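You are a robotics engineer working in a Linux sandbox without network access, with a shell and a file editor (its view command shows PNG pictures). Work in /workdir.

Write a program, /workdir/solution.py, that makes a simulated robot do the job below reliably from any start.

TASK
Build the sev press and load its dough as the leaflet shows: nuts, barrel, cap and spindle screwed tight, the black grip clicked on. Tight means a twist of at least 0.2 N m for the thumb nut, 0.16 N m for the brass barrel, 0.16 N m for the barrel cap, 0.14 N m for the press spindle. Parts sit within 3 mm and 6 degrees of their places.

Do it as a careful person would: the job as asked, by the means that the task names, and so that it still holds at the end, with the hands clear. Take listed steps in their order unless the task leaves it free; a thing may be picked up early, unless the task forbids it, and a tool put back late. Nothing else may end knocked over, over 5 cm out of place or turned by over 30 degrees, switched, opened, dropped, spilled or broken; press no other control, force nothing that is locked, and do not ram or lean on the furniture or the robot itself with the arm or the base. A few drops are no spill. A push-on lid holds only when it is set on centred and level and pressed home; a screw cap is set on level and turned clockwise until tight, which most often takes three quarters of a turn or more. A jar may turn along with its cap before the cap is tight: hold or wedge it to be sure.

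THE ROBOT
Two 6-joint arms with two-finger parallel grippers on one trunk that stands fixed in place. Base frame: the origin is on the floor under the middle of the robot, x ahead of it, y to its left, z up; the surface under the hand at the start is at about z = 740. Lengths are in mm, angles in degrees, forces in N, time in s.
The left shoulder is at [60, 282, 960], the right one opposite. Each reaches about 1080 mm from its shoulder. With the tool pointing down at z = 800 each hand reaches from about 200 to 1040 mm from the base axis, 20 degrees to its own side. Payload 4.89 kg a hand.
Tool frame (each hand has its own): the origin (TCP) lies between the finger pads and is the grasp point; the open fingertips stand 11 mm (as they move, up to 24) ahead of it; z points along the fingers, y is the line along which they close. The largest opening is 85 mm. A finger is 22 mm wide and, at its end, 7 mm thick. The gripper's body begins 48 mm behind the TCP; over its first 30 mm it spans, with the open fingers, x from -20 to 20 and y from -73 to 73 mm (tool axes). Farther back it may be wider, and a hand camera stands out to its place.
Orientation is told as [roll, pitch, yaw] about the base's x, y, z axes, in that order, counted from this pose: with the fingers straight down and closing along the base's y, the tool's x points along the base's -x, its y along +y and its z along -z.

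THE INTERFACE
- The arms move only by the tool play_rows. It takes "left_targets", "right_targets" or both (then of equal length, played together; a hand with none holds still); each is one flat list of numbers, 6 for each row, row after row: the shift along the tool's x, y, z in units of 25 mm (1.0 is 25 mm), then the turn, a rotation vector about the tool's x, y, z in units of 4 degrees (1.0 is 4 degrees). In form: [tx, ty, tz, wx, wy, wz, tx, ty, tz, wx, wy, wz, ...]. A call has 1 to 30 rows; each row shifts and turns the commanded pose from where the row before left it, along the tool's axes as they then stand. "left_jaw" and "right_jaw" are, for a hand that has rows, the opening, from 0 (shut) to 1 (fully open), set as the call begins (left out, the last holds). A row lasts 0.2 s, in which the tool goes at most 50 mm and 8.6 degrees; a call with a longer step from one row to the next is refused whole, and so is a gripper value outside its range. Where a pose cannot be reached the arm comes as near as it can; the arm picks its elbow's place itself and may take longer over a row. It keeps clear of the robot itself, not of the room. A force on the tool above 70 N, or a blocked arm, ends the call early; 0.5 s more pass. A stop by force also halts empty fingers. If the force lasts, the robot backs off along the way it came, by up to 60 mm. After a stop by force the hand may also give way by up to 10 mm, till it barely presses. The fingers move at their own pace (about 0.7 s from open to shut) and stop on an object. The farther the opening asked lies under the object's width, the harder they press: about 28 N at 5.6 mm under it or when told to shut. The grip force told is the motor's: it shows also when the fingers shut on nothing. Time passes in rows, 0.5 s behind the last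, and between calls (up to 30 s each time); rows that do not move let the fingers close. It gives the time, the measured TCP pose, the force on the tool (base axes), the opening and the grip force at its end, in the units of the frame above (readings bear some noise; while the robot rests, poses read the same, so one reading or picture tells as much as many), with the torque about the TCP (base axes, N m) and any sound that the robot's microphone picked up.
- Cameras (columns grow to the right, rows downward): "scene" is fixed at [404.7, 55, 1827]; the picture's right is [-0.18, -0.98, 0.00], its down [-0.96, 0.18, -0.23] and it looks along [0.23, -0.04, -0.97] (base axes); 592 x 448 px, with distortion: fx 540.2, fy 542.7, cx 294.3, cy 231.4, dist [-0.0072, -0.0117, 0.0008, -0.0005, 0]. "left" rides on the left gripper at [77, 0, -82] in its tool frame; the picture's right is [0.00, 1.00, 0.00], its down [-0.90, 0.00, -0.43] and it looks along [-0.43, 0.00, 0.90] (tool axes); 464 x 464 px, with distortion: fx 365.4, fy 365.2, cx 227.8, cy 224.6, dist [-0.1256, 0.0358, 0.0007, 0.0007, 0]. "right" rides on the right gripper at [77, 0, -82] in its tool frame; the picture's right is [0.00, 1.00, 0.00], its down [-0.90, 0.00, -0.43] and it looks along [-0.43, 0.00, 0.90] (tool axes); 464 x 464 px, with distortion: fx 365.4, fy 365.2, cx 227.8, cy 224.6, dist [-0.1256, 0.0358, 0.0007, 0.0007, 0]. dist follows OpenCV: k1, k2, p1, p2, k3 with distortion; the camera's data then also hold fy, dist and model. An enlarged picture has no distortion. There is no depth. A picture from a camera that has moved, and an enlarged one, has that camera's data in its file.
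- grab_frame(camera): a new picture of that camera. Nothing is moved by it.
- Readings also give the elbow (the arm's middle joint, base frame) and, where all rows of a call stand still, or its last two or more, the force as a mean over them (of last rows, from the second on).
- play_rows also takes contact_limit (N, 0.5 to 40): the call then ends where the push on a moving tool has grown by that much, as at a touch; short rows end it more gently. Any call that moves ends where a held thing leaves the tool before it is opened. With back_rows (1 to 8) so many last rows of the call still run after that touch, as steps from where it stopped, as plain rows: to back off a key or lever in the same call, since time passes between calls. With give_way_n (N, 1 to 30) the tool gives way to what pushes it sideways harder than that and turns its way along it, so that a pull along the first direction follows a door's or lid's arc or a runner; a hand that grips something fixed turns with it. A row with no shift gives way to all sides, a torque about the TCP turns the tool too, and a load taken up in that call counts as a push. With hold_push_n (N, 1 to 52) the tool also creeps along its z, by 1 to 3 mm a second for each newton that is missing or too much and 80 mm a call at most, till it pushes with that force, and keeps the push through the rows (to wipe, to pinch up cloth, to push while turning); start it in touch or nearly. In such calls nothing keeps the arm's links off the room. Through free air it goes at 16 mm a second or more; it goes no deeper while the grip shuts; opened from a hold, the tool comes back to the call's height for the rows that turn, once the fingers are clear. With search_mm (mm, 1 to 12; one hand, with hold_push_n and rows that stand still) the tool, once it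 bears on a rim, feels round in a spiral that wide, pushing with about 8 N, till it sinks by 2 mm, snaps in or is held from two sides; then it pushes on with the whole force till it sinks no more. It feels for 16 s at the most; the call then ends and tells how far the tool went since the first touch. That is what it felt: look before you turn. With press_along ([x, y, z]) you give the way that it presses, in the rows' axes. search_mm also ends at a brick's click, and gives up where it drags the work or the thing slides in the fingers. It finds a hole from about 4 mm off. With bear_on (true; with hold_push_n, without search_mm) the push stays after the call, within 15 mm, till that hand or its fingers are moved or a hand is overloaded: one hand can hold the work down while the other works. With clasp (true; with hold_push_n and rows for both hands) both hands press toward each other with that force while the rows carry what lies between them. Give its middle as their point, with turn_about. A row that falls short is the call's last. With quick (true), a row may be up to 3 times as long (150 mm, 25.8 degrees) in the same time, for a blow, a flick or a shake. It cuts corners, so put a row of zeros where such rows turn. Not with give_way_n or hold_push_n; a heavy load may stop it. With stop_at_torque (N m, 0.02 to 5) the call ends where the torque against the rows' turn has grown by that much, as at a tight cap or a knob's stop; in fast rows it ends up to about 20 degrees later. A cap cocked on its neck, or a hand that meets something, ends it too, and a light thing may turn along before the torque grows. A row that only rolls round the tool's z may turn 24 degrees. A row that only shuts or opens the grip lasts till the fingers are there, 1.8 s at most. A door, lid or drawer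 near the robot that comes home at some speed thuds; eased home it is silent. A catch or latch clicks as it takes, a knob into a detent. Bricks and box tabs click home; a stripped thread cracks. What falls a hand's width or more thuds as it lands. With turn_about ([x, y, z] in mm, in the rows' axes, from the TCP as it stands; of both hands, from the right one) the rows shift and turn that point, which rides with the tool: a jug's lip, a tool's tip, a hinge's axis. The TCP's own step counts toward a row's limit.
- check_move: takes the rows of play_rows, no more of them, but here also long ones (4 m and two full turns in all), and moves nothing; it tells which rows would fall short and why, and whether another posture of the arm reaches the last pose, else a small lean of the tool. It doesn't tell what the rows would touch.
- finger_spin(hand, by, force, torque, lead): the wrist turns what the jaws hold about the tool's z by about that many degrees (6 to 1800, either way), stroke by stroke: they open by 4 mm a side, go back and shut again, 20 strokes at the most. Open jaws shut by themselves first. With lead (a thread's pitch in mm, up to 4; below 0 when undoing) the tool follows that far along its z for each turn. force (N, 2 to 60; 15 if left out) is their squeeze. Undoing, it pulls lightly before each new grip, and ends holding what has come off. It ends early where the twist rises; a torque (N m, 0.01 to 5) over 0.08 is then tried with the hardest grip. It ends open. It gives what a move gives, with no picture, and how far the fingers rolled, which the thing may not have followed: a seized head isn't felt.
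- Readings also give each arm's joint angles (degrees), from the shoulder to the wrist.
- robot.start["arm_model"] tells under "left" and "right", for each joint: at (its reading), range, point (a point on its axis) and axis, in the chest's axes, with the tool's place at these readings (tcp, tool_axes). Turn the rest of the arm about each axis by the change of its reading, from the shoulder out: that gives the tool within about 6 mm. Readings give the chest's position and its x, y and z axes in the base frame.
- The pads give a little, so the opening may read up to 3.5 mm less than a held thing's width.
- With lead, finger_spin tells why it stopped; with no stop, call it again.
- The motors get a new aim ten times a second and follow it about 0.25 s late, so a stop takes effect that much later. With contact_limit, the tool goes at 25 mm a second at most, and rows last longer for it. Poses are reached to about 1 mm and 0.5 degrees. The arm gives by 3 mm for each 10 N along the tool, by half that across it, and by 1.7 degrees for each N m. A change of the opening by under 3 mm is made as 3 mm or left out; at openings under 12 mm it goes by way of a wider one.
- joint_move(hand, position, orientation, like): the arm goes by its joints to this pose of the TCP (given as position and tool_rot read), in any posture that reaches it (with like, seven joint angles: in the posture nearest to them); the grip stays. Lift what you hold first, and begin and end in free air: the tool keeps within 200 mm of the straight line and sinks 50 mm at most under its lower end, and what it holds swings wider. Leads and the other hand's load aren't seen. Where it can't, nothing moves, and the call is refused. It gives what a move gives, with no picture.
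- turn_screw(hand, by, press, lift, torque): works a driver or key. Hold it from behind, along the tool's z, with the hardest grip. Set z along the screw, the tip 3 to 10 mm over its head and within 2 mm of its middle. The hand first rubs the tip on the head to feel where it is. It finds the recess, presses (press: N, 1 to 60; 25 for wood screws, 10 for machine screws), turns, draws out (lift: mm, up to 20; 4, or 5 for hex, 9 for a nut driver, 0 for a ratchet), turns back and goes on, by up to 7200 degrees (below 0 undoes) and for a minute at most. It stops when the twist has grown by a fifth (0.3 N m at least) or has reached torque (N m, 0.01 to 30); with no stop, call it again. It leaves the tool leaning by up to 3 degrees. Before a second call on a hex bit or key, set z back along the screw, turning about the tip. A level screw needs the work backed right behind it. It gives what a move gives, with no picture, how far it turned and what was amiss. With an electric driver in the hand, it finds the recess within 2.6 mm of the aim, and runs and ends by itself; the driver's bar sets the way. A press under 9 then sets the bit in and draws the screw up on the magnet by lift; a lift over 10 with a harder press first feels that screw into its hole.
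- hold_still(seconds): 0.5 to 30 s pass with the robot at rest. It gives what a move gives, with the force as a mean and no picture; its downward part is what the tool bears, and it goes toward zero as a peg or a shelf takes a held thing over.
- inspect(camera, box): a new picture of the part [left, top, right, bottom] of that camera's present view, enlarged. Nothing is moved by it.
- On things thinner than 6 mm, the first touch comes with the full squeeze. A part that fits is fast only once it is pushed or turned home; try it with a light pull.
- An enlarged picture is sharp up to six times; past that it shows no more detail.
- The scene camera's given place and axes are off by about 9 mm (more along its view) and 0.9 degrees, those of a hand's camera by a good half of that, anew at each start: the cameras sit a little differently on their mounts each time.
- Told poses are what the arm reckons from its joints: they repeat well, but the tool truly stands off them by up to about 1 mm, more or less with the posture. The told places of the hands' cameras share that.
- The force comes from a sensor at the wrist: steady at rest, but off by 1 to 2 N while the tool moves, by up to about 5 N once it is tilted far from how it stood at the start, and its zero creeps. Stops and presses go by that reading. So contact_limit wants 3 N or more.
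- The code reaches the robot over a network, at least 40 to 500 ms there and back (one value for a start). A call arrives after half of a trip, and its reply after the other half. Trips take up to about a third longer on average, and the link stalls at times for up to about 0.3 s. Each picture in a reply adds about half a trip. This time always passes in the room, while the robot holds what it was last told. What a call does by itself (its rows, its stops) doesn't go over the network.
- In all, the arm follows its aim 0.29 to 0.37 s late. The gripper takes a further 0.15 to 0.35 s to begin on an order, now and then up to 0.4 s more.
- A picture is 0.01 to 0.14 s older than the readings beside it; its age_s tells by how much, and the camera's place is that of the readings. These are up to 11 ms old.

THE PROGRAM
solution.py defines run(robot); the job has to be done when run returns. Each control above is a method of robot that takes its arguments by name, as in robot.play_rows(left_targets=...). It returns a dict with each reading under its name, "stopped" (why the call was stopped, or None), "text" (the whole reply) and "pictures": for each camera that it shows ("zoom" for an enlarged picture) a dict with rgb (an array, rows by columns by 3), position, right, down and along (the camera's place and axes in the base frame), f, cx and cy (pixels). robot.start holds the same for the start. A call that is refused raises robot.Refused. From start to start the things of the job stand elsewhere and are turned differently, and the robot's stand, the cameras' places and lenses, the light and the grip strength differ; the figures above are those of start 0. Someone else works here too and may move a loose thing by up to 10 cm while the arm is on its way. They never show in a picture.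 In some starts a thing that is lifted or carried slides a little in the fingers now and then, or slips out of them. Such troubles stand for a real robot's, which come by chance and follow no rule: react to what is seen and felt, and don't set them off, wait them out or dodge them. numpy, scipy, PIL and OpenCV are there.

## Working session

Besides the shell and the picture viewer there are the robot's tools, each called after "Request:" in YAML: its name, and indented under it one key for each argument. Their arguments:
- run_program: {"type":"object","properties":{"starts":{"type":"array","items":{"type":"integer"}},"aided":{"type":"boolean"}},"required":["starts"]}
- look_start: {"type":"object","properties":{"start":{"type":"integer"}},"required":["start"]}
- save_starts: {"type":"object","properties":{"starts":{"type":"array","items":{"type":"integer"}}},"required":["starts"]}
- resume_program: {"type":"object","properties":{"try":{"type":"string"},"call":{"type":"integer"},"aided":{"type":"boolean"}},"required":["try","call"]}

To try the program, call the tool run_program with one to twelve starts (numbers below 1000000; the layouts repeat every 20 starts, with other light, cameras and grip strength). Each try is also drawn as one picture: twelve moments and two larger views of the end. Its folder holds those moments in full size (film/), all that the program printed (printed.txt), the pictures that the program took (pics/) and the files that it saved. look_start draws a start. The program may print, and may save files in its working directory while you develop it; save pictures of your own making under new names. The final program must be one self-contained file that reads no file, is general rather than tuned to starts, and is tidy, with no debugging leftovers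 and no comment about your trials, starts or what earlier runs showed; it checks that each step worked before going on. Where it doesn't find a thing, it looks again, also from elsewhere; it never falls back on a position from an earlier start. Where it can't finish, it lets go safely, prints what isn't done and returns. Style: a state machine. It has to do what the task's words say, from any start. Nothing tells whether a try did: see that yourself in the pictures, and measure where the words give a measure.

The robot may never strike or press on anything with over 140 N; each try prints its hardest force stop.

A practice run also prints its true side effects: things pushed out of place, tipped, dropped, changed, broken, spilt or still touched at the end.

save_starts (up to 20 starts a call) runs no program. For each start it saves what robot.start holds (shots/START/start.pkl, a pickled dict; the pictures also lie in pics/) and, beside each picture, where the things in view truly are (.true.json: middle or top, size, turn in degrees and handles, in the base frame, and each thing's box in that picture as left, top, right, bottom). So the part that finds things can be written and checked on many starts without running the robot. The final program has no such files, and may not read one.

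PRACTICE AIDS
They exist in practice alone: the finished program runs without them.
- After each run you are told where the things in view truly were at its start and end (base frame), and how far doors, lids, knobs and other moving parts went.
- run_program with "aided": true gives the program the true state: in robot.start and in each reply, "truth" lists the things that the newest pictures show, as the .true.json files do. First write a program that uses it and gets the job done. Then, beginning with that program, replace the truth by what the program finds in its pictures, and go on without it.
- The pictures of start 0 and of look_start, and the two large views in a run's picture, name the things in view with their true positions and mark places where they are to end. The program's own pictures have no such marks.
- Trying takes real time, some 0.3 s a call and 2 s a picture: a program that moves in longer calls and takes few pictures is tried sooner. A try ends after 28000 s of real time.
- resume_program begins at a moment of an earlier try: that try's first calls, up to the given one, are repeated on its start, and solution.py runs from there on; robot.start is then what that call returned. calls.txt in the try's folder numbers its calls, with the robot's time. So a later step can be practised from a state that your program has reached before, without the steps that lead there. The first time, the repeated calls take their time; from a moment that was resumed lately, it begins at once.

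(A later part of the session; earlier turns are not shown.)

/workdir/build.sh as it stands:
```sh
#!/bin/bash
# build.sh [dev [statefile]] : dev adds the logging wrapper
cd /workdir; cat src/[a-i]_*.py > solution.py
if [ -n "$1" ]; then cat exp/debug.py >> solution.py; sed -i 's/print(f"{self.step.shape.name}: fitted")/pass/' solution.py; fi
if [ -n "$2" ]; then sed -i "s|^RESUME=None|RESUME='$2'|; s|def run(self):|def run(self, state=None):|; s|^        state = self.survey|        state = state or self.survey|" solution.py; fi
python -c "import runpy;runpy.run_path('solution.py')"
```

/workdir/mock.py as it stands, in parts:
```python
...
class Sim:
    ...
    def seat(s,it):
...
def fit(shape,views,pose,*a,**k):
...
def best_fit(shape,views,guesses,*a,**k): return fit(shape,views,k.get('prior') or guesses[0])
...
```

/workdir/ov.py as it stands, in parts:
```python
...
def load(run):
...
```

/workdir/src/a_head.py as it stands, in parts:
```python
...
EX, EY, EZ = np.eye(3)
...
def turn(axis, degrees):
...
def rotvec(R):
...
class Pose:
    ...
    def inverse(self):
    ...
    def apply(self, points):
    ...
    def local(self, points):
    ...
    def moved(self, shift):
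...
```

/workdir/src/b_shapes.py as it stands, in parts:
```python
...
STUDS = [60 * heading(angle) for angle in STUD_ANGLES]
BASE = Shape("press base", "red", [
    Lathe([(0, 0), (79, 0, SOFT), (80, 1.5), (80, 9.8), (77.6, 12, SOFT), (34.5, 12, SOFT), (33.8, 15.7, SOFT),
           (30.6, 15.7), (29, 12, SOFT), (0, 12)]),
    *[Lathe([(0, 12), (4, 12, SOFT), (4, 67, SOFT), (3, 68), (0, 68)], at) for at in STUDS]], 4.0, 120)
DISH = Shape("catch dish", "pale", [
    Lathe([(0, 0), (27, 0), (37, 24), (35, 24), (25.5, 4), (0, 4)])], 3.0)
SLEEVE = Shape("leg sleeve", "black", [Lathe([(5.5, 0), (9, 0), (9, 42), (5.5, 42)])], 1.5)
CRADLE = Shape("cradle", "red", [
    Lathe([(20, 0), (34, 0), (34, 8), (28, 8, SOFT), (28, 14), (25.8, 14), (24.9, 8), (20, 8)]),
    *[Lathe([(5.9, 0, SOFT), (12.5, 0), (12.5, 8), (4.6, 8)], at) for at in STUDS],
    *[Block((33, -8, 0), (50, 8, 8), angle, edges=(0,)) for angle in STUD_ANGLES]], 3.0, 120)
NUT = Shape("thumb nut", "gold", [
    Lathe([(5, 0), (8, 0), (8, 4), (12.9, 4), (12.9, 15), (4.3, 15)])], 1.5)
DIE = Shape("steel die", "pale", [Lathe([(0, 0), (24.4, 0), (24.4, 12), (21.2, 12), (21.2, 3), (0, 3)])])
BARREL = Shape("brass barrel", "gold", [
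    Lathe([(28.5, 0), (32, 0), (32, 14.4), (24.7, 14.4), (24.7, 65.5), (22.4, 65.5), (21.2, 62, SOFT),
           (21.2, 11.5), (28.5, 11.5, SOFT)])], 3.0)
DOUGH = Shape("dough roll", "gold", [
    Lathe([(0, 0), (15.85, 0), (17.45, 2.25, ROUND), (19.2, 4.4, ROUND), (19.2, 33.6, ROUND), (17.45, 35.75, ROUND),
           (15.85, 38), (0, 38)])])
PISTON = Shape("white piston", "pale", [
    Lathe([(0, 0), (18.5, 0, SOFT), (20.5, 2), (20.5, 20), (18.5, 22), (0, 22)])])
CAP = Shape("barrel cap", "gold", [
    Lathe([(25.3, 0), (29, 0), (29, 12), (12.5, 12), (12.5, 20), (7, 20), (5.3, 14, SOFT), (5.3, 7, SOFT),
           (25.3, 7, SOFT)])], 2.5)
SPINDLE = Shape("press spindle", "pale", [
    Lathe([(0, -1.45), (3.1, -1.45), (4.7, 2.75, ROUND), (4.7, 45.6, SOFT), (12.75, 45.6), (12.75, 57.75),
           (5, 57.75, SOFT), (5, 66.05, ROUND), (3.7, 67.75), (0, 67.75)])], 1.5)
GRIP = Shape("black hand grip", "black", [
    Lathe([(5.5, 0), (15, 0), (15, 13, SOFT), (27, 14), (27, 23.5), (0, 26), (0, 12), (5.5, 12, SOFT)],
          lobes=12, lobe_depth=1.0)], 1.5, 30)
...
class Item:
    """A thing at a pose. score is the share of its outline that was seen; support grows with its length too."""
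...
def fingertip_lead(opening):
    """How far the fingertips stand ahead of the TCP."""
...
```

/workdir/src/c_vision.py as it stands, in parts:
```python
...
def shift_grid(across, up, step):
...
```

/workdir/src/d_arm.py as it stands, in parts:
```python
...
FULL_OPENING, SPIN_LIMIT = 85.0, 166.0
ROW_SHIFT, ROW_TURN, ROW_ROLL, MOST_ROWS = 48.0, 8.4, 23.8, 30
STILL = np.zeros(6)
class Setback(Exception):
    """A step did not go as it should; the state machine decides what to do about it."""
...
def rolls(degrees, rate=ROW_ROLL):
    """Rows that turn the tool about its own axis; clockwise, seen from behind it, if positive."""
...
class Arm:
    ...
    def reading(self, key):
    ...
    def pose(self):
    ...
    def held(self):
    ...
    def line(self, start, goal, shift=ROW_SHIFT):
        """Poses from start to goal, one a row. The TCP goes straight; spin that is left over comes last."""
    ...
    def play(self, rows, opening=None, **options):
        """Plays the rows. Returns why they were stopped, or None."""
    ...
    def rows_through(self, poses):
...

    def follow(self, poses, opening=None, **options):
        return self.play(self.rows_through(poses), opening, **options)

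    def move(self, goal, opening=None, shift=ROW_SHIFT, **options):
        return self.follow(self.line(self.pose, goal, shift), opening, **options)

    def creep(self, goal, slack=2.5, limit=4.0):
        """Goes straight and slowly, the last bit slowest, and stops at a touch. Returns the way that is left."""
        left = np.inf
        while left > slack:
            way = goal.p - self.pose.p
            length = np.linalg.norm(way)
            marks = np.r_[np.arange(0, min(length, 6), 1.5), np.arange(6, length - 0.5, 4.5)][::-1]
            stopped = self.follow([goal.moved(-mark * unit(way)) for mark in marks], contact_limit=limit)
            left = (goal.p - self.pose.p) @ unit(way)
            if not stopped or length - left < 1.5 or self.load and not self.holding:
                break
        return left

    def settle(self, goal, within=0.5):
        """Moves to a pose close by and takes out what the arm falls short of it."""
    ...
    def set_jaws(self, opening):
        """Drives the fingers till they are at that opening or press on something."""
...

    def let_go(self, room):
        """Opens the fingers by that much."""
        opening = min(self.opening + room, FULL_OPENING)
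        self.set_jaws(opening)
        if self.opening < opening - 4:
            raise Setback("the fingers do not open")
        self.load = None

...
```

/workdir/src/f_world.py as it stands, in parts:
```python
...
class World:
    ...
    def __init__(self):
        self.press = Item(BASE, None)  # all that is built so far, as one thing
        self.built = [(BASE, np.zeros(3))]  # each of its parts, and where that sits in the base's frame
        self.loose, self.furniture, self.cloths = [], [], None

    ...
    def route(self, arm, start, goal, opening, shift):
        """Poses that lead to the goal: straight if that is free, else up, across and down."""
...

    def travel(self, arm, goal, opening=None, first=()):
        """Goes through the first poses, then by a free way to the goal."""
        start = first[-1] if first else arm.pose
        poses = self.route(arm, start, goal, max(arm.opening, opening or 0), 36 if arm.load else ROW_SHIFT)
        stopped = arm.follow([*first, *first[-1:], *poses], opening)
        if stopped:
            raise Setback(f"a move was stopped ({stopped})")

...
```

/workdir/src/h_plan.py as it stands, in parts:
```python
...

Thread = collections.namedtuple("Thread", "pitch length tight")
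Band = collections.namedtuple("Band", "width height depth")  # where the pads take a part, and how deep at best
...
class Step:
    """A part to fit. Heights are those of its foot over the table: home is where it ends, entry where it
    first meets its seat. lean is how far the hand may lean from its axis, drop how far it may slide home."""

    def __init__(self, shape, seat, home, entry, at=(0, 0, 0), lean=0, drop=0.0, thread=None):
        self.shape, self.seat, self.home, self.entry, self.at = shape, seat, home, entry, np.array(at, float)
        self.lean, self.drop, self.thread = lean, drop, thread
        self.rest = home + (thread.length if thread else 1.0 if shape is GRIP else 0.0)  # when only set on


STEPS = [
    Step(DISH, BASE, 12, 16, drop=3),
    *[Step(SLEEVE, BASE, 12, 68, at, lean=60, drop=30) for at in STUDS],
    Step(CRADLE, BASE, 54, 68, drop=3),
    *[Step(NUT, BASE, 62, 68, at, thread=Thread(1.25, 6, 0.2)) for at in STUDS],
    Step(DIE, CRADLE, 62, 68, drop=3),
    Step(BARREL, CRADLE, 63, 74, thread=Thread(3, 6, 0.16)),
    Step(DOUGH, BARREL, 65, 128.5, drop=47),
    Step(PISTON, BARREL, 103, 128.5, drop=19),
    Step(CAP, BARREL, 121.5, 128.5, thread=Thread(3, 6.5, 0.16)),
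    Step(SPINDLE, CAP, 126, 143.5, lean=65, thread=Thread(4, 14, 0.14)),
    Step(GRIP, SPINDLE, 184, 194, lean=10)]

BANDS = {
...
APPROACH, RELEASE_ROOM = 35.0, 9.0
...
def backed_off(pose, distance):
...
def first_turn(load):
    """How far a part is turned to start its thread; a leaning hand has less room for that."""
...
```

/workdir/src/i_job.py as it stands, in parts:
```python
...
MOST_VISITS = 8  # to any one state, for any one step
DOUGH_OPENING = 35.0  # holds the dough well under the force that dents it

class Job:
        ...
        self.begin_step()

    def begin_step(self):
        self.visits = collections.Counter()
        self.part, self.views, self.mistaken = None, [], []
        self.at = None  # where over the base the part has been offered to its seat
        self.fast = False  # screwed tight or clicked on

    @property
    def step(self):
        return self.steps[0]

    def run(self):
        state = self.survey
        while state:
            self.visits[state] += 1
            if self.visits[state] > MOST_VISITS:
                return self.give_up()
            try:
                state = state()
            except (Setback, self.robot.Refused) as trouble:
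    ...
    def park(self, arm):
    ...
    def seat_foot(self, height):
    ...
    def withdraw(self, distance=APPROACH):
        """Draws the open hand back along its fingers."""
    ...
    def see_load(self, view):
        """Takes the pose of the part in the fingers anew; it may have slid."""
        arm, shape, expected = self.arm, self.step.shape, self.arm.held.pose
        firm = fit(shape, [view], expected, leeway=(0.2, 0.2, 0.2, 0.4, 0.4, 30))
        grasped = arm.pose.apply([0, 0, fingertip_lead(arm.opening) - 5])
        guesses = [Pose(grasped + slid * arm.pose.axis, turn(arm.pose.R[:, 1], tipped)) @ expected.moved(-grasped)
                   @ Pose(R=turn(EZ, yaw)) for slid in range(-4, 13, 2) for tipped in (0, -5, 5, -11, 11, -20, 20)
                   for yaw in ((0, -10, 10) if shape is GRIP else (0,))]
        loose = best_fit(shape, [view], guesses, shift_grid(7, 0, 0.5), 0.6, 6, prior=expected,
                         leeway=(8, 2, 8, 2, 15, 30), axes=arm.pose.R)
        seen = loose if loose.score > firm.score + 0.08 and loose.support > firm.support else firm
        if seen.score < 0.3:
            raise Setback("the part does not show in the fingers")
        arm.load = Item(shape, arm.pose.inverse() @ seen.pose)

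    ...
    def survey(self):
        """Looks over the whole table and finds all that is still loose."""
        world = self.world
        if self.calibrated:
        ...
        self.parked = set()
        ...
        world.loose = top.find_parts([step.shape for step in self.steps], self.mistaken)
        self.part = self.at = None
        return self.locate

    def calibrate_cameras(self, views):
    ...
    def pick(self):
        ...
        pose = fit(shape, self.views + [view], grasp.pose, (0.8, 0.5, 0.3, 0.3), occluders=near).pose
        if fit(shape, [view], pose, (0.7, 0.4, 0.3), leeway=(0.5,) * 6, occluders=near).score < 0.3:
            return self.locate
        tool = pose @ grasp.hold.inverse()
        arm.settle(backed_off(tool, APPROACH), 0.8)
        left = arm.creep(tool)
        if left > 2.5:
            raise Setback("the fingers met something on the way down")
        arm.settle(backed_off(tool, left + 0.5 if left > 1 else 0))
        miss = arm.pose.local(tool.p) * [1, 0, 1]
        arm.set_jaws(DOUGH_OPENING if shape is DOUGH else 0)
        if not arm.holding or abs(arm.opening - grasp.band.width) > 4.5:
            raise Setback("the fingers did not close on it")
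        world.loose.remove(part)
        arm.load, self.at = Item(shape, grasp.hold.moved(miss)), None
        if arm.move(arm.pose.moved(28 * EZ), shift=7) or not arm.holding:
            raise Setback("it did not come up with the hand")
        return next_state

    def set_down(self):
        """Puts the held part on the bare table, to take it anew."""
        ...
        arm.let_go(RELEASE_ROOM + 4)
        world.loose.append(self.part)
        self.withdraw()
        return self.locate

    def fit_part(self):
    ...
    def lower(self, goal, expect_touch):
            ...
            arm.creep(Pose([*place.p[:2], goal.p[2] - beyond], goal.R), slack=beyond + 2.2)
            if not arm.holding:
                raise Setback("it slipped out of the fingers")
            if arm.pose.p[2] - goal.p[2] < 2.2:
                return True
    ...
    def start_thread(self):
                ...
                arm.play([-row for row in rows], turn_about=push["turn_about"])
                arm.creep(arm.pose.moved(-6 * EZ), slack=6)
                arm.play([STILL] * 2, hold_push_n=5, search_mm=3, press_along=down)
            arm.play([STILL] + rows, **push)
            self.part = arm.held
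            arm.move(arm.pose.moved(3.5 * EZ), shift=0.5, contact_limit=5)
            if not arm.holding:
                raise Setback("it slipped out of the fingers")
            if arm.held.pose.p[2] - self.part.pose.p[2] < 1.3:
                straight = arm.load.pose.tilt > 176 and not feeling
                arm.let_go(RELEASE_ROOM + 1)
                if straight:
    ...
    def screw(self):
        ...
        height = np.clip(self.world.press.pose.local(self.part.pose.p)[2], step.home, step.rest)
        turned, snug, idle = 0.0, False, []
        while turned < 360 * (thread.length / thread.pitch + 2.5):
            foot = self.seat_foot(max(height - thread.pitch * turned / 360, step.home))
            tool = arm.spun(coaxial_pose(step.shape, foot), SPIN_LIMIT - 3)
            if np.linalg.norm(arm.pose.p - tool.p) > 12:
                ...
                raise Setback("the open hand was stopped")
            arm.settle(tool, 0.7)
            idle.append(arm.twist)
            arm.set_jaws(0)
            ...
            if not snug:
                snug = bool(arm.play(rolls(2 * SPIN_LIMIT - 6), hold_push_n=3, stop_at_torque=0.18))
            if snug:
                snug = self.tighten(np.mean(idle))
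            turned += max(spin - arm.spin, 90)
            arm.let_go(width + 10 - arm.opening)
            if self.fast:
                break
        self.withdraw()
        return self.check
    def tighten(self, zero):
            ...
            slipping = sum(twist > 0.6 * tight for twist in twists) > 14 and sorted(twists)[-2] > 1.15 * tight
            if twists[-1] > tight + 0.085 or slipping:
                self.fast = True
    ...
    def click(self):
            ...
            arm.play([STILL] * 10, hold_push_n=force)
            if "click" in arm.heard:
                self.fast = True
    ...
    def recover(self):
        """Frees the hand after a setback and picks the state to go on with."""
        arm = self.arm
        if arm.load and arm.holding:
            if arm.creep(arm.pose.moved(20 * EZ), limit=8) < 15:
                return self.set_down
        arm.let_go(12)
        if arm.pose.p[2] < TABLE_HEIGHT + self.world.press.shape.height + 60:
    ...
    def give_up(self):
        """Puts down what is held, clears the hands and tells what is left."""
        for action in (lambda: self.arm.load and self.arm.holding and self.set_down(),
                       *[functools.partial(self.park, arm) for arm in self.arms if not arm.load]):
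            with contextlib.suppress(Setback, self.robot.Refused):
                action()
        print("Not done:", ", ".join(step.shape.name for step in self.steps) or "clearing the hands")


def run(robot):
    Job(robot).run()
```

```bash
cd /workdir && cp -r src src_014 && python - <<'E'
def sub(p,*pairs):
    s=open(p).read()
    for a,b in pairs:
        assert s.count(a)==1,(p,a,s.count(a))
        s=s.replace(a,b)
    open(p,'w').write(s)
sub('src/d_arm.py',
('''    @property
    def holding(self):
        return self.opening > 3 and self.reading("gripper_force") > 0.6

''',''),
('''    def follow(self, poses, opening=None, **options):
        return self.play(self.rows_through(poses), opening, **options)
''','''    def follow(self, poses, opening=None, **options):
        """Goes through the poses, and goes on after a stop for a load that has only wobbled in the fingers."""
        for _ in range(4):
            stopped = self.play(self.rows_through(poses), opening, **options)
            if not (stopped and "left the tool" in stopped and self.holds()):
                break
            ways = [self.pose.inverse() @ pose for pose in poses]
            nearest = np.argmin([np.linalg.norm(np.r_[way.p, rotvec(way.R)]) for way in ways])
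            poses = self.line(self.pose, poses[nearest], 10) + poses[nearest + 1:]
        return stopped
'''),
('''self.load and not self.holding:''','''self.load and not self.holds():'''),
('''    def let_go(self, room):''','''    def holds(self):
        """Whether the fingers press on their load. Dough answers faintly, so they feel more than once."""
        for _ in range(3 if self.load else 0):
            if self.opening > 5 and self.reading("gripper_force") > (0.8 if self.load.shape is DOUGH else 8):
                return True
            self.play([STILL])
        return False

    def let_go(self, room):'''))
sub('src/f_world.py',('Item(BASE, None)','Item(BASE, Pose())'),
('''    def travel(self, arm, goal, opening=None, first=()):
        """Goes through the first poses, then by a free way to the goal."""
        start = first[-1] if first else arm.pose
        poses = self.route(arm, start, goal, max(arm.opening, opening or 0), 36 if arm.load else ROW_SHIFT)
        stopped = arm.follow([*first, *first[-1:], *poses], opening)
''','''    def travel(self, arm, goal, opening=None):
        """Goes to the goal by a free way."""
        poses = self.route(arm, arm.pose, goal, max(arm.opening, opening or 0), 36 if arm.load else ROW_SHIFT)
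        stopped = arm.follow(poses, opening)
'''))
sub('src/h_plan.py',
('"pitch length tight"','"pitch turns tight"'),
('''    """A part to fit. Heights are those of its foot over the table: home is where it ends, entry where it
    first meets its seat. lean is how far the hand may lean from its axis, drop how far it may slide home."""

    def __init__(self, shape, seat, home, entry, at=(0, 0, 0), lean=0, drop=0.0, thread=None):
        self.shape, self.seat, self.home, self.entry, self.at = shape, seat, home, entry, np.array(at, float)
        self.lean, self.drop, self.thread = lean, drop, thread
        self.rest = home + (thread.length if thread else 1.0 if shape is GRIP else 0.0)  # when only set on
''','''    """A part to fit. Heights are those of its foot over the table: entry is where it first meets its seat,
    rest where it sits when only set on, home where it ends. lean is how far the hand may lean from the
    part's axis, and drop how far the part may slide home by itself."""

    def __init__(self, shape, seat, entry, rest, home=None, at=(0, 0, 0), lean=0, drop=0.0, thread=None):
        self.shape, self.seat, self.at = shape, seat, np.array(at, float)
        self.entry, self.rest, self.home = entry, rest, home or rest
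        self.lean, self.drop, self.thread = lean, drop, thread
'''),
('''    Step(DISH, BASE, 12, 16, drop=3),
    *[Step(SLEEVE, BASE, 12, 68, at, lean=60, drop=30) for at in STUDS],
    Step(CRADLE, BASE, 54, 68, drop=3),
    *[Step(NUT, BASE, 62, 68, at, thread=Thread(1.25, 6, 0.2)) for at in STUDS],
    Step(DIE, CRADLE, 62, 68, drop=3),
    Step(BARREL, CRADLE, 63, 74, thread=Thread(3, 6, 0.16)),
    Step(DOUGH, BARREL, 65, 128.5, drop=47),
    Step(PISTON, BARREL, 103, 128.5, drop=19),
    Step(CAP, BARREL, 121.5, 128.5, thread=Thread(3, 6.5, 0.16)),
    Step(SPINDLE, CAP, 126, 143.5, lean=65, thread=Thread(4, 14, 0.14)),
    Step(GRIP, SPINDLE, 184, 194, lean=10)]
''','''    Step(DISH, BASE, 16, 12, drop=3),
    *[Step(SLEEVE, BASE, 68, 12, at=at, lean=60, drop=30) for at in STUDS],
    Step(CRADLE, BASE, 68, 54, drop=3),
    *[Step(NUT, BASE, 68, 68, 62, at=at, thread=Thread(1.25, 4, 0.2)) for at in STUDS],
    Step(DIE, CRADLE, 68, 62, drop=3),
    Step(BARREL, CRADLE, 74, 69, 63, thread=Thread(3, 2, 0.16)),
    Step(DOUGH, BARREL, 128.5, 65, drop=47),
    Step(PISTON, BARREL, 128.5, 103, drop=19),
    Step(CAP, BARREL, 128.5, 128, 121.5, thread=Thread(3, 2, 0.16)),
    Step(SPINDLE, CAP, 143.5, 140, 126, lean=65, thread=Thread(4, 3.5, 0.14)),
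    Step(GRIP, SPINDLE, 194, 185, 184, lean=10)]
'''))
sub('src/i_job.py',
('DOUGH_OPENING = 35.0','DOUGH_OPENING = 34.5'),
('''        self.fast = False  # screwed tight or clicked on
''','''        self.turned = 0.0  # since its thread took
        self.fast = False  # screwed tight or clicked on
        self.unsure = False  # whether things may lie elsewhere than they were last seen
'''),
('''        """Takes the pose of the part in the fingers anew; it may have slid."""
        arm, shape, expected = self.arm, self.step.shape, self.arm.held.pose
        firm = fit(shape, [view], expected, leeway=(0.2, 0.2, 0.2, 0.4, 0.4, 30))
        grasped = arm.pose.apply([0, 0, fingertip_lead(arm.opening) - 5])
        guesses = [Pose(grasped + slid * arm.pose.axis, turn(arm.pose.R[:, 1], tipped)) @ expected.moved(-grasped)
                   @ Pose(R=turn(EZ, yaw)) for slid in range(-4, 13, 2) for tipped in (0, -5, 5, -11, 11, -20, 20)
                   for yaw in ((0, -10, 10) if shape is GRIP else (0,))]
        loose = best_fit(shape, [view], guesses, shift_grid(7, 0, 0.5), 0.6, 6, prior=expected,
                         leeway=(8, 2, 8, 2, 15, 30), axes=arm.pose.R)
        seen = loose if loose.score > firm.score + 0.08 and loose.support > firm.support else firm
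''','''        """Takes the pose of the part in the fingers anew; it may have slid or tipped between the pads."""
        arm, shape, expected = self.arm, self.step.shape, self.arm.held.pose
        if not arm.holds():
            raise Setback("it slipped out of the fingers")
        if shape is DOUGH:  # the grip bends its outline
            return
        firm = fit(shape, [view], expected, leeway=(0.2, 0.2, 0.2, 0.4, 0.4, 30))
        pads = arm.pose @ Pose((fingertip_lead(arm.opening) - 5) * EZ)
        guesses = [pads @ Pose(slid * EZ, turn(EY, tipped)) @ pads.inverse() @ expected @ Pose(R=turn(EZ, yaw))
                   for slid in range(-4, 13, 2) for tipped in (0, -5, 5, -11, 11, -20, 20)
                   for yaw in ((0, -10, 10) if shape is GRIP else (0,))]
        loose = best_fit(shape, [view], guesses, shift_grid(7, 0, 0.5), 0.6, 6, prior=expected,
                         leeway=(8, 2, 8, 2, 15, 30), frame=pads)
        seen = loose if loose.score > firm.score + 0.05 and loose.support > firm.support + 5 else firm
'''),
('''        self.part = self.at = None
        return self.locate
''','''        self.part, self.at, self.unsure = None, None, False
        return self.locate
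'''),
('''        if fit(shape, [view], pose, (0.7, 0.4, 0.3), leeway=(0.5,) * 6, occluders=near).score < 0.3:
            return self.locate
        tool = pose @ grasp.hold.inverse()
        arm.settle(backed_off(tool, APPROACH), 0.8)
''','''        still_there = fit(shape, [view], pose, (1, 0.7, 0.4, 0.3), leeway=(1,) * 6, occluders=near)
        if still_there.score < (0.28 if self.visits[self.pick] % 2 else 0.15):
            return self.locate
        tool = pose @ grasp.hold.inverse()
        arm.settle(backed_off(tool, APPROACH), 1.2)
'''),
('''        arm.settle(backed_off(tool, left + 0.5 if left > 1 else 0))
        miss = arm.pose.local(tool.p) * [1, 0, 1]
        arm.set_jaws(DOUGH_OPENING if shape is DOUGH else 0)
        if not arm.holding or abs(arm.opening - grasp.band.width) > 4.5:
            raise Setback("the fingers did not close on it")
        world.loose.remove(part)
        arm.load, self.at = Item(shape, grasp.hold.moved(miss)), None
        if arm.move(arm.pose.moved(28 * EZ), shift=7) or not arm.holding:
            raise Setback("it did not come up with the hand")
        return next_state
''','''        arm.settle(backed_off(tool, left + 0.5 if left > 1 else 0), 0.8)
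        miss = arm.pose.local(tool.p) * [1, 0, 1]
        arm.load, self.at = Item(shape, grasp.hold.moved(miss)), None
        if not self.close_on(grasp.band.width):
            arm.load = None
            raise Setback("the fingers did not close on it")
        world.loose.remove(part)
        if arm.move(arm.pose.moved(28 * EZ), shift=7) or not arm.holds():
            raise Setback("it did not come up with the hand")
        return next_state

    def close_on(self, width):
        """Closes the fingers on the part. Tells whether they hold something about that wide."""
        arm = self.arm
        if self.step.shape is not DOUGH:
            arm.set_jaws(0)
            return arm.holds() and abs(arm.opening - width) < 4.5
        arm.set_jaws(width + 3)
        for _ in range(3):
            arm.set_jaws(DOUGH_OPENING)
            if arm.opening < DOUGH_OPENING + 1.7 and arm.holds():
                break
        return arm.holds() and arm.reading("gripper_force") < 8
'''),
('''        world.loose.append(self.part)
        self.withdraw()
        return self.locate
''','''        world.loose.append(self.part)
        self.withdraw()
        return self.survey if self.unsure else self.locate
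'''),
('''            if not arm.holding:
                raise Setback("it slipped out of the fingers")
            if arm.pose.p[2] - goal.p[2] < 2.2:''','''            if not arm.holds():
                raise Setback("it slipped out of the fingers")
            if arm.pose.p[2] - goal.p[2] < 2.2:'''),
('''                arm.creep(arm.pose.moved(-6 * EZ), slack=6)
''','''                arm.creep(arm.pose.moved(-10 * EZ), slack=7)
'''),
('''            arm.move(arm.pose.moved(3.5 * EZ), shift=0.5, contact_limit=5)
            if not arm.holding:
                raise Setback("it slipped out of the fingers")
            if arm.held.pose.p[2] - self.part.pose.p[2] < 1.3:
                straight = arm.load.pose.tilt > 176 and not feeling
''','''            arm.move(arm.pose.moved(7 * EZ), shift=0.6, contact_limit=6)
            if not arm.holds():
                raise Setback("it slipped out of the fingers")
            if arm.held.pose.p[2] - self.part.pose.p[2] < 1.5:
                self.turned = first_turn(arm.load)
                straight = arm.load.pose.tilt > 176 and not feeling
'''),
('''        turned, snug, idle = 0.0, False, []
        while turned < 360 * (thread.length / thread.pitch + 2.5):
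            foot = self.seat_foot(max(height - thread.pitch * turned / 360, step.home))
''','''        before, snug, idle, stroke = self.turned, False, [], 2 * SPIN_LIMIT - 6
        while not self.fast and self.turned - before < 360 * (thread.turns + 2.5):
            foot = self.seat_foot(max(height - thread.pitch * (self.turned - before) / 360, step.home))
'''),
('''            arm.settle(tool, 0.7)
''','''            arm.settle(tool, 0.8)
'''),
('''                snug = bool(arm.play(rolls(2 * SPIN_LIMIT - 6), hold_push_n=3, stop_at_torque=0.18))
''','''                brisk = np.clip(360 * thread.turns - 70 - self.turned, 0, stroke)
                snug = bool(arm.play(rolls(brisk) + rolls(stroke - brisk, 8), hold_push_n=3, stop_at_torque=0.18))
'''),
('''            turned += max(spin - arm.spin, 90)
            arm.let_go(width + 10 - arm.opening)
            if self.fast:
                break
''','''            self.turned += max(spin - arm.spin, 60)
            arm.let_go(width + 10 - arm.opening)
'''),
('tight + 0.085','tight + 0.11'),
('''            if "click" in arm.heard:''','''            if "click" in arm.heard or "snap" in arm.heard:'''),
('''        arm = self.arm
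        if arm.load and arm.holding:
            if arm.creep(arm.pose.moved(20 * EZ), limit=8) < 15:
                return self.set_down
''','''        arm, self.unsure = self.arm, True
        if arm.holds() and arm.creep(arm.pose.moved(20 * EZ), limit=8) < 15:
            return self.set_down
'''),
('''        for action in (lambda: self.arm.load and self.arm.holding and self.set_down(),
                       *[functools.partial(self.park, arm) for arm in self.arms if not arm.load]):
            with contextlib.suppress(Setback, self.robot.Refused):
                action()
''','''        with contextlib.suppress(Setback, self.robot.Refused):
            if self.arm.holds():
                self.set_down()
        for arm in self.arms:
            with contextlib.suppress(Setback, self.robot.Refused):
                if not arm.holds():
                    self.park(arm)
'''))
E
grep -n "holding\|thread.length\|axes=" src/*.py; ./build.sh dev; sed -n 1,200p mock.py | head -120
```

```text
# kinematic mock with simple seats and faked vision
exec(open('data.py').read())
import sys,traceback
class Refused(Exception): pass
def layout_items(s):
    K=found(s);fur=[i for i in K if i.shape in(BOARD,HOLDER,RAILS,LEAFLET)]
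    foot=np.mean([b.pose.p for b in fur if b.shape is BOARD],axis=0)+158*EX
    fur.append(Item(WALL,Pose(foot+185*EX)))
    fits=[Item(SHAPES[n],Pose(p,R),sc) for n,p,R,sc,_,_ in pickle.load(open(f'v/fits{s}.pkl','rb'))]
    loose=[]
    for t in truth(s):
        sh=NAMES.get(t['name'])
        if sh in(None,BASE): continue
        c=true_middle(t)
        f=[i for i in fits if i.shape is sh and np.linalg.norm(i.middle-c)<12]
        if f: loose.append(f[0])
        else: loose.append(Item(sh,Pose([c[0],c[1],t['foot_top_z'][0]],turn(EZ,t['yaw']+(0 if sh is CRADLE else 0)))))
    return true_base(s),fur,loose
class Sim:
    Refused=Refused
    def __init__(s,n):
        s.start=pickle.load(open(f'/workdir/shots/{n}/start.pkl','rb'));s.r=dict(s.start);s.r.update(stopped=None,text='');s.t=0;s.calls=0
        s.base,s.fur,s.loose=layout_items(n);s.items=[Item(BASE,s.base)]+s.loose
        s.H={}
        for h in('left','right'):
            s.H[h]=dict(pose=Pose(s.r[h+'_position'],Rotation.from_euler('xyz',s.r[h+'_tool_rot'],degrees=True).as_matrix()@TOOL_DOWN),w=85.,g=0,held=None,T=0)
        s.turned={};s.warn=set()
    def rep(s,**k):
        s.calls+=1;s.r['t']=round(s.t,1);s.r.pop('heard',None);s.r['stopped']=None
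        for h,H in s.H.items():
            s.r[h+'_position']=H['pose'].p.round(1).tolist();s.r[h+'_tool_rot']=Rotation.from_matrix(H['pose'].R@TOOL_DOWN).as_euler('xyz',degrees=True).round(1).tolist()
            s.r[h+'_gripper_width']=round(H['w'],1);s.r[h+'_gripper_force']=H['g'];s.r[h+'_ft_torque']=[0,0,H['T']]
        s.r.update(k);return dict(s.r)
    def seat(s,it):
        if it.shape in REVERSIBLE and it.pose.tilt>170:
            F=Pose(it.shape.height*EZ,turn(EX,180));it.pose=it.pose@F
            for H in s.H.values():
                if H['held'] and H['held'][0] is it: H['held']=(it,H['held'][1]@F)
        loc=s.base.local(it.pose.p)
        for st in STEPS:
            if st.shape is it.shape and np.linalg.norm(loc[:2]-st.at[:2])<2.5 and it.pose.tilt<6: return st
    def floor(s,it):
        st=s.seat(it)
        if st: return 740+st.rest-(s.turned.get(it,0)/360*st.thread.pitch if st.thread else 0)-it.pose.p[2]
        return 740-it.lowest
    def jaw(s,H,w):
        if H['held'] and w>H['w']:
            it=H['held'][0];H['held']=None;H['T']=0;st=s.seat(it);d=s.floor(it)
            if d<-3 and not(st and -d<st.drop+2): print('      !! dropped',it.shape.name,round(d,1))
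            it.pose=it.pose.moved(d*EZ)
            if st:
                it.pose=Pose([*s.base.apply(st.at)[:2],it.pose.p[2]],swing(it.pose.axis,EZ)@it.pose.R)
        if H['held']: return
        if w<H['w']:
            best=None
            for it in s.items[1:]:
                if it.gap(H['pose'].p)>60: continue
                cl=np.vstack([x.surface(1.) for x in it.shape.solids])
                L=H['pose'].local(it.pose.apply(cl));tip=fingertip_lead(H['w']-10)
                m=(abs(L[:,0])<11)&(L[:,2]<tip-.3)&(L[:,2]>tip-38)&(abs(L[:,1])<H['w']/2+1)
                if m.any():
                    wd=np.ptp(L[m,1]);m=m&(L[:,2]<fingertip_lead(wd)-.2)
                    if m.any() and (best is None or np.ptp(L[m,1])>best[0]): best=(np.ptp(L[m,1]),it,(L[m,1].max()+L[m,1].min())/2)
            if best and best[0]>w:
                wd,it,off=best
                if abs(off)>1.5: print('      !! off centre',it.shape.name,round(off,1))
                H['w']=wd-1;H['g']=2 if it.shape is DOUGH else 28;H['held']=(it,H['pose'].inverse()@it.pose);return
        H['w']=w;H['g']=28 if w==0 else 0
    def collide(s,h,H,pose):
        B=hand_balls(round(H['w']));P=pose.apply(B[:,:3]);r=B[:,3]
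        for it in s.items+s.fur:
            if H['held'] and it is H['held'][0]: continue
            if (it.gap(P)-r).min()<0:
                d=(it.distance(P)-r).min()
                if d<-.4: return f'{h} hand in {it.shape.name} {d:.0f}'
            if H['held'] and not s.seat(H['held'][0]):
                c=(pose@H['held'][1]).apply(H['held'][0].shape.cloud)
                if it.gap(c).min()<0 and it.distance(c).min()<-2.5: return f'{H["held"][0].shape.name} in {it.shape.name}'
        if (P[:,2]-r).min()<739.7: return f'{h} hand in table'
        o=s.H['left' if h=='right' else 'right']['pose']
        if np.linalg.norm(o.p-pose.p)<230: return 'hands close'
    def play_rows(s,**k):
        stopped=None;extra={};n=0
        for h,H in s.H.items():
            if h+'_targets' not in k: continue
            rows=np.array(k[h+'_targets']).reshape(-1,6)*([25]*3+[4]*3);assert 1<=len(rows)<=30
            for w in rows:
                if np.linalg.norm(w[:3])>50 or np.linalg.norm(w[3:])>max(8.6,24*(not np.any(w[:5]))): raise Refused(str(w))
            if h+'_jaw' in k: assert 0<=k[h+'_jaw']<=1;s.jaw(H,85*k[h+'_jaw'])
            if 'hold_push_n' in k and H['held']:
                it=H['held'][0];d=s.floor(it)
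                if d>-20: H['pose']=H['pose'].moved(d*EZ);it.pose=H['pose']@H['held'][1]
            if k.get('hold_push_n',0)>25 and H['w']==0:
                g=[i for i in s.items if i.shape is GRIP][0];g.pose=Pose([*g.pose.p[:2],924],g.pose.R);extra['heard']='a click'
            about=Pose(k.get('turn_about',(0,0,0)))
            for w in rows:
                sub=max(1,int(np.linalg.norm(w[:3])/(0.5 if 'contact_limit' in k else 12)));n+=max(1,np.linalg.norm(w[:3])/5) if 'contact_limit' in k else 1
                for j in range(sub):
                    Rs=Rotation.from_rotvec(w[3:]/sub,degrees=True).as_matrix()
                    back=Rotation.from_rotvec(-w[3:]/sub*j,degrees=True).as_matrix()
                    new=H['pose']@about@Pose(back@w[:3]/sub,Rs)@about.inverse()
                    if ARMS[h].posture(new).margin<-3 and (h,'reach') not in s.warn: s.warn.add((h,'reach'));print('      !! out of reach',h,new.p.round(),ARMS[h].posture(new).angles.round())
                    if H['held']:
                        s.seat(H['held'][0]);it,rel=H['held'];old=it.pose;it.pose=new@rel;st=s.seat(it)
                        if st and st.thread and it.pose.p[2]<740+st.rest+5:
                            a=-rotvec(it.pose.R@old.R.T)[2];tot=st.thread.length/st.thread.pitch*360
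                            if s.floor(it)>-1.5 or s.turned.get(it,0)>10:
                                s.turned[it]=min(max(s.turned.get(it,0)+a,0),tot)
                                if s.turned[it]>10 and new.p[2]-H['pose'].p[2]>.2: it.pose=old;stopped='touch';break
                                new=new.moved(s.floor(it)*EZ);it.pose=new@rel
                                H['T']=.02+max(0,s.turned[it]-tot+30)*.01
                                if H['T']>k.get('stop_at_torque',9): H['pose']=new;stopped='torque';break
                        elif s.floor(it)>0 and new.p[2]<H['pose'].p[2]-.01:
                            if 'contact_limit' not in k: print('      !! pressed',it.shape.name)
                            it.pose=old;stopped='touch';break
                    c=s.collide(h,H,new)
                    if c and 'contact_limit' in k:
                        print('      (touch)',c) if 'black hand' not in c else 0;stopped='touch'
                        if H['held']: it.pose=old
                        break
```

```bash
cd /workdir && sed -i 's|tot=st.thread.length/st.thread.pitch\*360|tot=(st.rest-st.home)/st.thread.pitch*360|' mock.py && cat both.sh && time ./both.sh mock.py 2>&1 | grep -v ": fitted" | cut -c1-160 | tail -50
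```

```text
#!/bin/bash
export OMP_NUM_THREADS=1 OPENBLAS_NUM_THREADS=1; (python $1 0 1 2 3 6 10 > v/o1.txt 2>&1 & python $1 12 13 14 15 16 18 > v/o2.txt 2>&1; wait); cat v/o1.txt v/o2.txt
   press spindle t810: locate [tilt79 tool39 lean40 w25.4 h51.5 open39] pick/r fit_part start_thread check screw check
The press is built and loaded.
   finish | sim 856s calls 520 real 18s
== layout 12
   catch dish t79: survey locate pick/l fit_part check
   cradle t193: locate [tilt7 tool7 lean0 w68 h5 open82] pick/l fit_part check
   steel die t504: locate [tilt19 tool19 lean0 w48.8 h9.5 open63] pick/r fit_part check
      !! press spindle in spindle holder [719. -95. 820.] pick
The press is built and loaded.
   finish | sim 797s calls 487 real 17s
== layout 13
   catch dish t80: survey locate pick/l fit_part check
   cradle t197: locate [tilt7 tool7 lean0 w68 h5 open82] pick/l fit_part check
      !! press spindle in board [ 726. -176.  776.] pick
   press spindle t764: locate [tilt79 tool39 lean40 w10 h63.5 open24] pick/r(4s) fit_part start_thread check screw check
   black hand grip t804: locate [tilt29 tool19 lean10 w55 h19 open69] pick/r fit_part click check
The press is built and loaded.
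   finish | sim 807s calls 492 real 20s
== layout 14
   catch dish t79: survey locate pick/l fit_part check
   cradle t193: locate [tilt7 tool7 lean0 w68 h5 open82] pick/l fit_part check
   steel die t504: locate [tilt18 tool18 lean0 w48.8 h9.5 open63] pick/r fit_part check
   brass barrel t555: locate [tilt14 tool14 lean0 w49.4 h48 open63] pick/r fit_part start_thread screw check
   white piston t627: locate [tilt24 tool24 lean0 w41 h16.5 open55] pick/r fit_part check
   press spindle t767: locate [tilt95 tool35 lean60 w25.4 h51.5 open39] pick/r fit_part start_thread check screw check
The press is built and loaded.
   finish | sim 810s calls 492 real 20s
== layout 15
   catch dish t80: survey locate pick/l fit_part check
   cradle t195: locate [tilt7 tool7 lean0 w68 h5 open82] pick/l fit_part check
   thumb nut t531: locate [tilt180 tool40 lean140 w25.8 h9.5 open40] pick/l(4s) set_down locate [tilt90 tool50 lean40 w25.8 h9.5 open40] pick/r set_down locate 
   press spindle t815: locate [tilt68 tool28 lean40 w25.4 h51.5 open39] pick/r fit_part start_thread check screw check
The press is built and loaded.
   finish | sim 857s calls 519 real 22s
== layout 16
   catch dish t81: survey locate pick/l fit_part check
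   leg sleeve t175: locate [tilt90 tool40 lean50 w18 h33 open32] pick/l(5s) fit_part check
   cradle t202: locate [tilt8 tool8 lean0 w68 h5 open82] pick/l fit_part check
   thumb nut t484: locate [tilt46 tool46 lean0 w25.8 h9.5 open40] pick/l fit_part start_thread screw check
   press spindle t794: locate [tilt94 tool6 lean100 w25.4 h51.5 open39] pick/r set_down locate [tilt79 tool29 lean50 w25.4 h51.5 open39] pick/r fit_part start_t
The press is built and loaded.
   finish | sim 837s calls 505 real 23s
== layout 18
   catch dish t79: survey locate pick/l fit_part check
   cradle t193: locate [tilt5 tool5 lean0 w68 h5 open82] pick/l fit_part check
   steel die t505: locate [tilt21 tool21 lean0 w48.8 h9.5 open63] pick/r fit_part check
   brass barrel t556: locate [tilt15 tool15 lean0 w49.4 h48 open63] pick/r fit_part start_thread screw check
   press spindle t791: locate [tilt93 tool7 lean100 w25.4 h51.5 open33] pick/r(6s) set_down locate [tilt79 tool29 lean50 w25.4 h51.5 open39] pick/l fit_part sta
The press is built and loaded.
   finish | sim 836s calls 507 real 23s
real	2m6.803s
user	4m0.573s
sys	0m0.482s
```

```bash
cd /workdir && cat v/o1.txt v/o2.txt | grep -c "is built"; cat v/o1.txt v/o2.txt | grep -E '!!|Not done|Error|touch|==' | cut -c1-140 | tr '\n' ';'; echo; cat survey.txt | cut -c1-260 | head -24
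```

```text
12
== layout 0;== layout 1;      !! press spindle in board [849.  -8. 779.] pick;== layout 2;      !! press spindle in spindle holder [719. -45. 820.] pick;== layout 3;== layout 6;== layout 10;== layout 12;      !! press spindle in spindle holder [719. -95. 820.] pick;== layout 13;      !! press spindle in board [ 726. -176.  776.] pick;== layout 14;== layout 15;== layout 16;== layout 18;
== 0 [670.7, 286.4, 1022.1] [519.9, -209.2, 1081.0] [ 404.7   55.  1827. ]
   press base [744.0, 36.0, 774.0] [160.0, 160.0, 68.0] -112.0 0 [740.0, 808.0] 
   catch dish [752.0, 244.0, 761.0] [74.0, 74.0, 24.0] 102.0 0 [749.0, 773.0] 
   leg sleeve [673.0, 207.0, 770.0] [18.0, 18.0, 42.0] -170.0 0 [749.0, 791.0] 
   leg sleeve [630.0, 314.0, 770.0] [18.0, 18.0, 42.0] 122.0 0 [749.0, 791.0] 
   leg sleeve [666.0, 318.0, 770.0] [18.0, 18.0, 42.0] 6.0 0 [749.0, 791.0] 
   three-armed cradle [806.0, 393.0, 763.0] [129.0, 115.0, 14.0] -150.0 10 [741.0, 784.0] 
   steel die [635.0, -145.0, 755.0] [49.0, 49.0, 12.0] -90.0 0 [749.0, 761.0] 
   dough roll [721.0, -237.0, 768.0] [39.0, 39.0, 38.0] 71.0 0 [749.0, 787.0] 
   white piston [725.0, -145.0, 760.0] [41.0, 41.0, 22.0] -90.0 0 [749.0, 771.0] 
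   thumb nut [625.0, 190.0, 756.0] [26.0, 26.0, 15.0] -90.0 0 [749.0, 764.0] 
   thumb nut [625.0, 250.0, 756.0] [26.0, 26.0, 15.0] -90.0 0 [749.0, 764.0] 
   thumb nut [581.0, 402.0, 752.0] [26.0, 26.0, 15.0] 87.0 90 [735.0, 769.0] 
   brass barrel [818.0, -330.0, 782.0] [64.0, 64.0, 66.0] -13.0 0 [749.0, 814.0] 
   barrel cap [640.0, -215.0, 759.0] [58.0, 58.0, 20.0] -172.0 0 [749.0, 769.0] 
   press spindle [842.0, -136.0, 760.0] [26.0, 26.0, 68.0] -86.0 79 [741.0, 779.0] 
   black hand grip [628.0, -291.0, 762.0] [56.0, 56.0, 26.0] 83.0 0 [749.0, 775.0] 
== 1 [605.6, 318.6, 1019.6] [611.6, -190.7, 1090.3] [ 461.6  -21.4 1794. ]
   press base [753.0, 146.0, 774.0] [160.0, 160.0, 68.0] -88.0 0 [740.0, 808.0] 
   catch dish [815.0, 310.0, 761.0] [74.0, 74.0, 24.0] -90.0 0 [749.0, 773.0] 
   leg sleeve [683.0, 310.0, 770.0] [18.0, 18.0, 42.0] 170.0 0 [749.0, 791.0] 
   leg sleeve [720.0, 323.0, 770.0] [18.0, 18.0, 42.0] 148.0 0 [749.0, 791.0] 
   leg sleeve [847.0, 374.0, 770.0] [18.0, 18.0, 42.0] -102.0 0 [749.0, 791.0] 
   three-armed cradle [691.0, 516.0, 756.0] [129.0, 115.0, 14.0] -12.0 0 [749.0, 763.0] 
```

```bash
cd /workdir && ./build.sh dev && wc -l solution.py && grep -c "def holds" solution.py && ls runs | tail -3 && awk 'length>120' src/*.py | wc -l
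```

```text
1990 solution.py
1
016_start20
016_start40
016_start60
0
```

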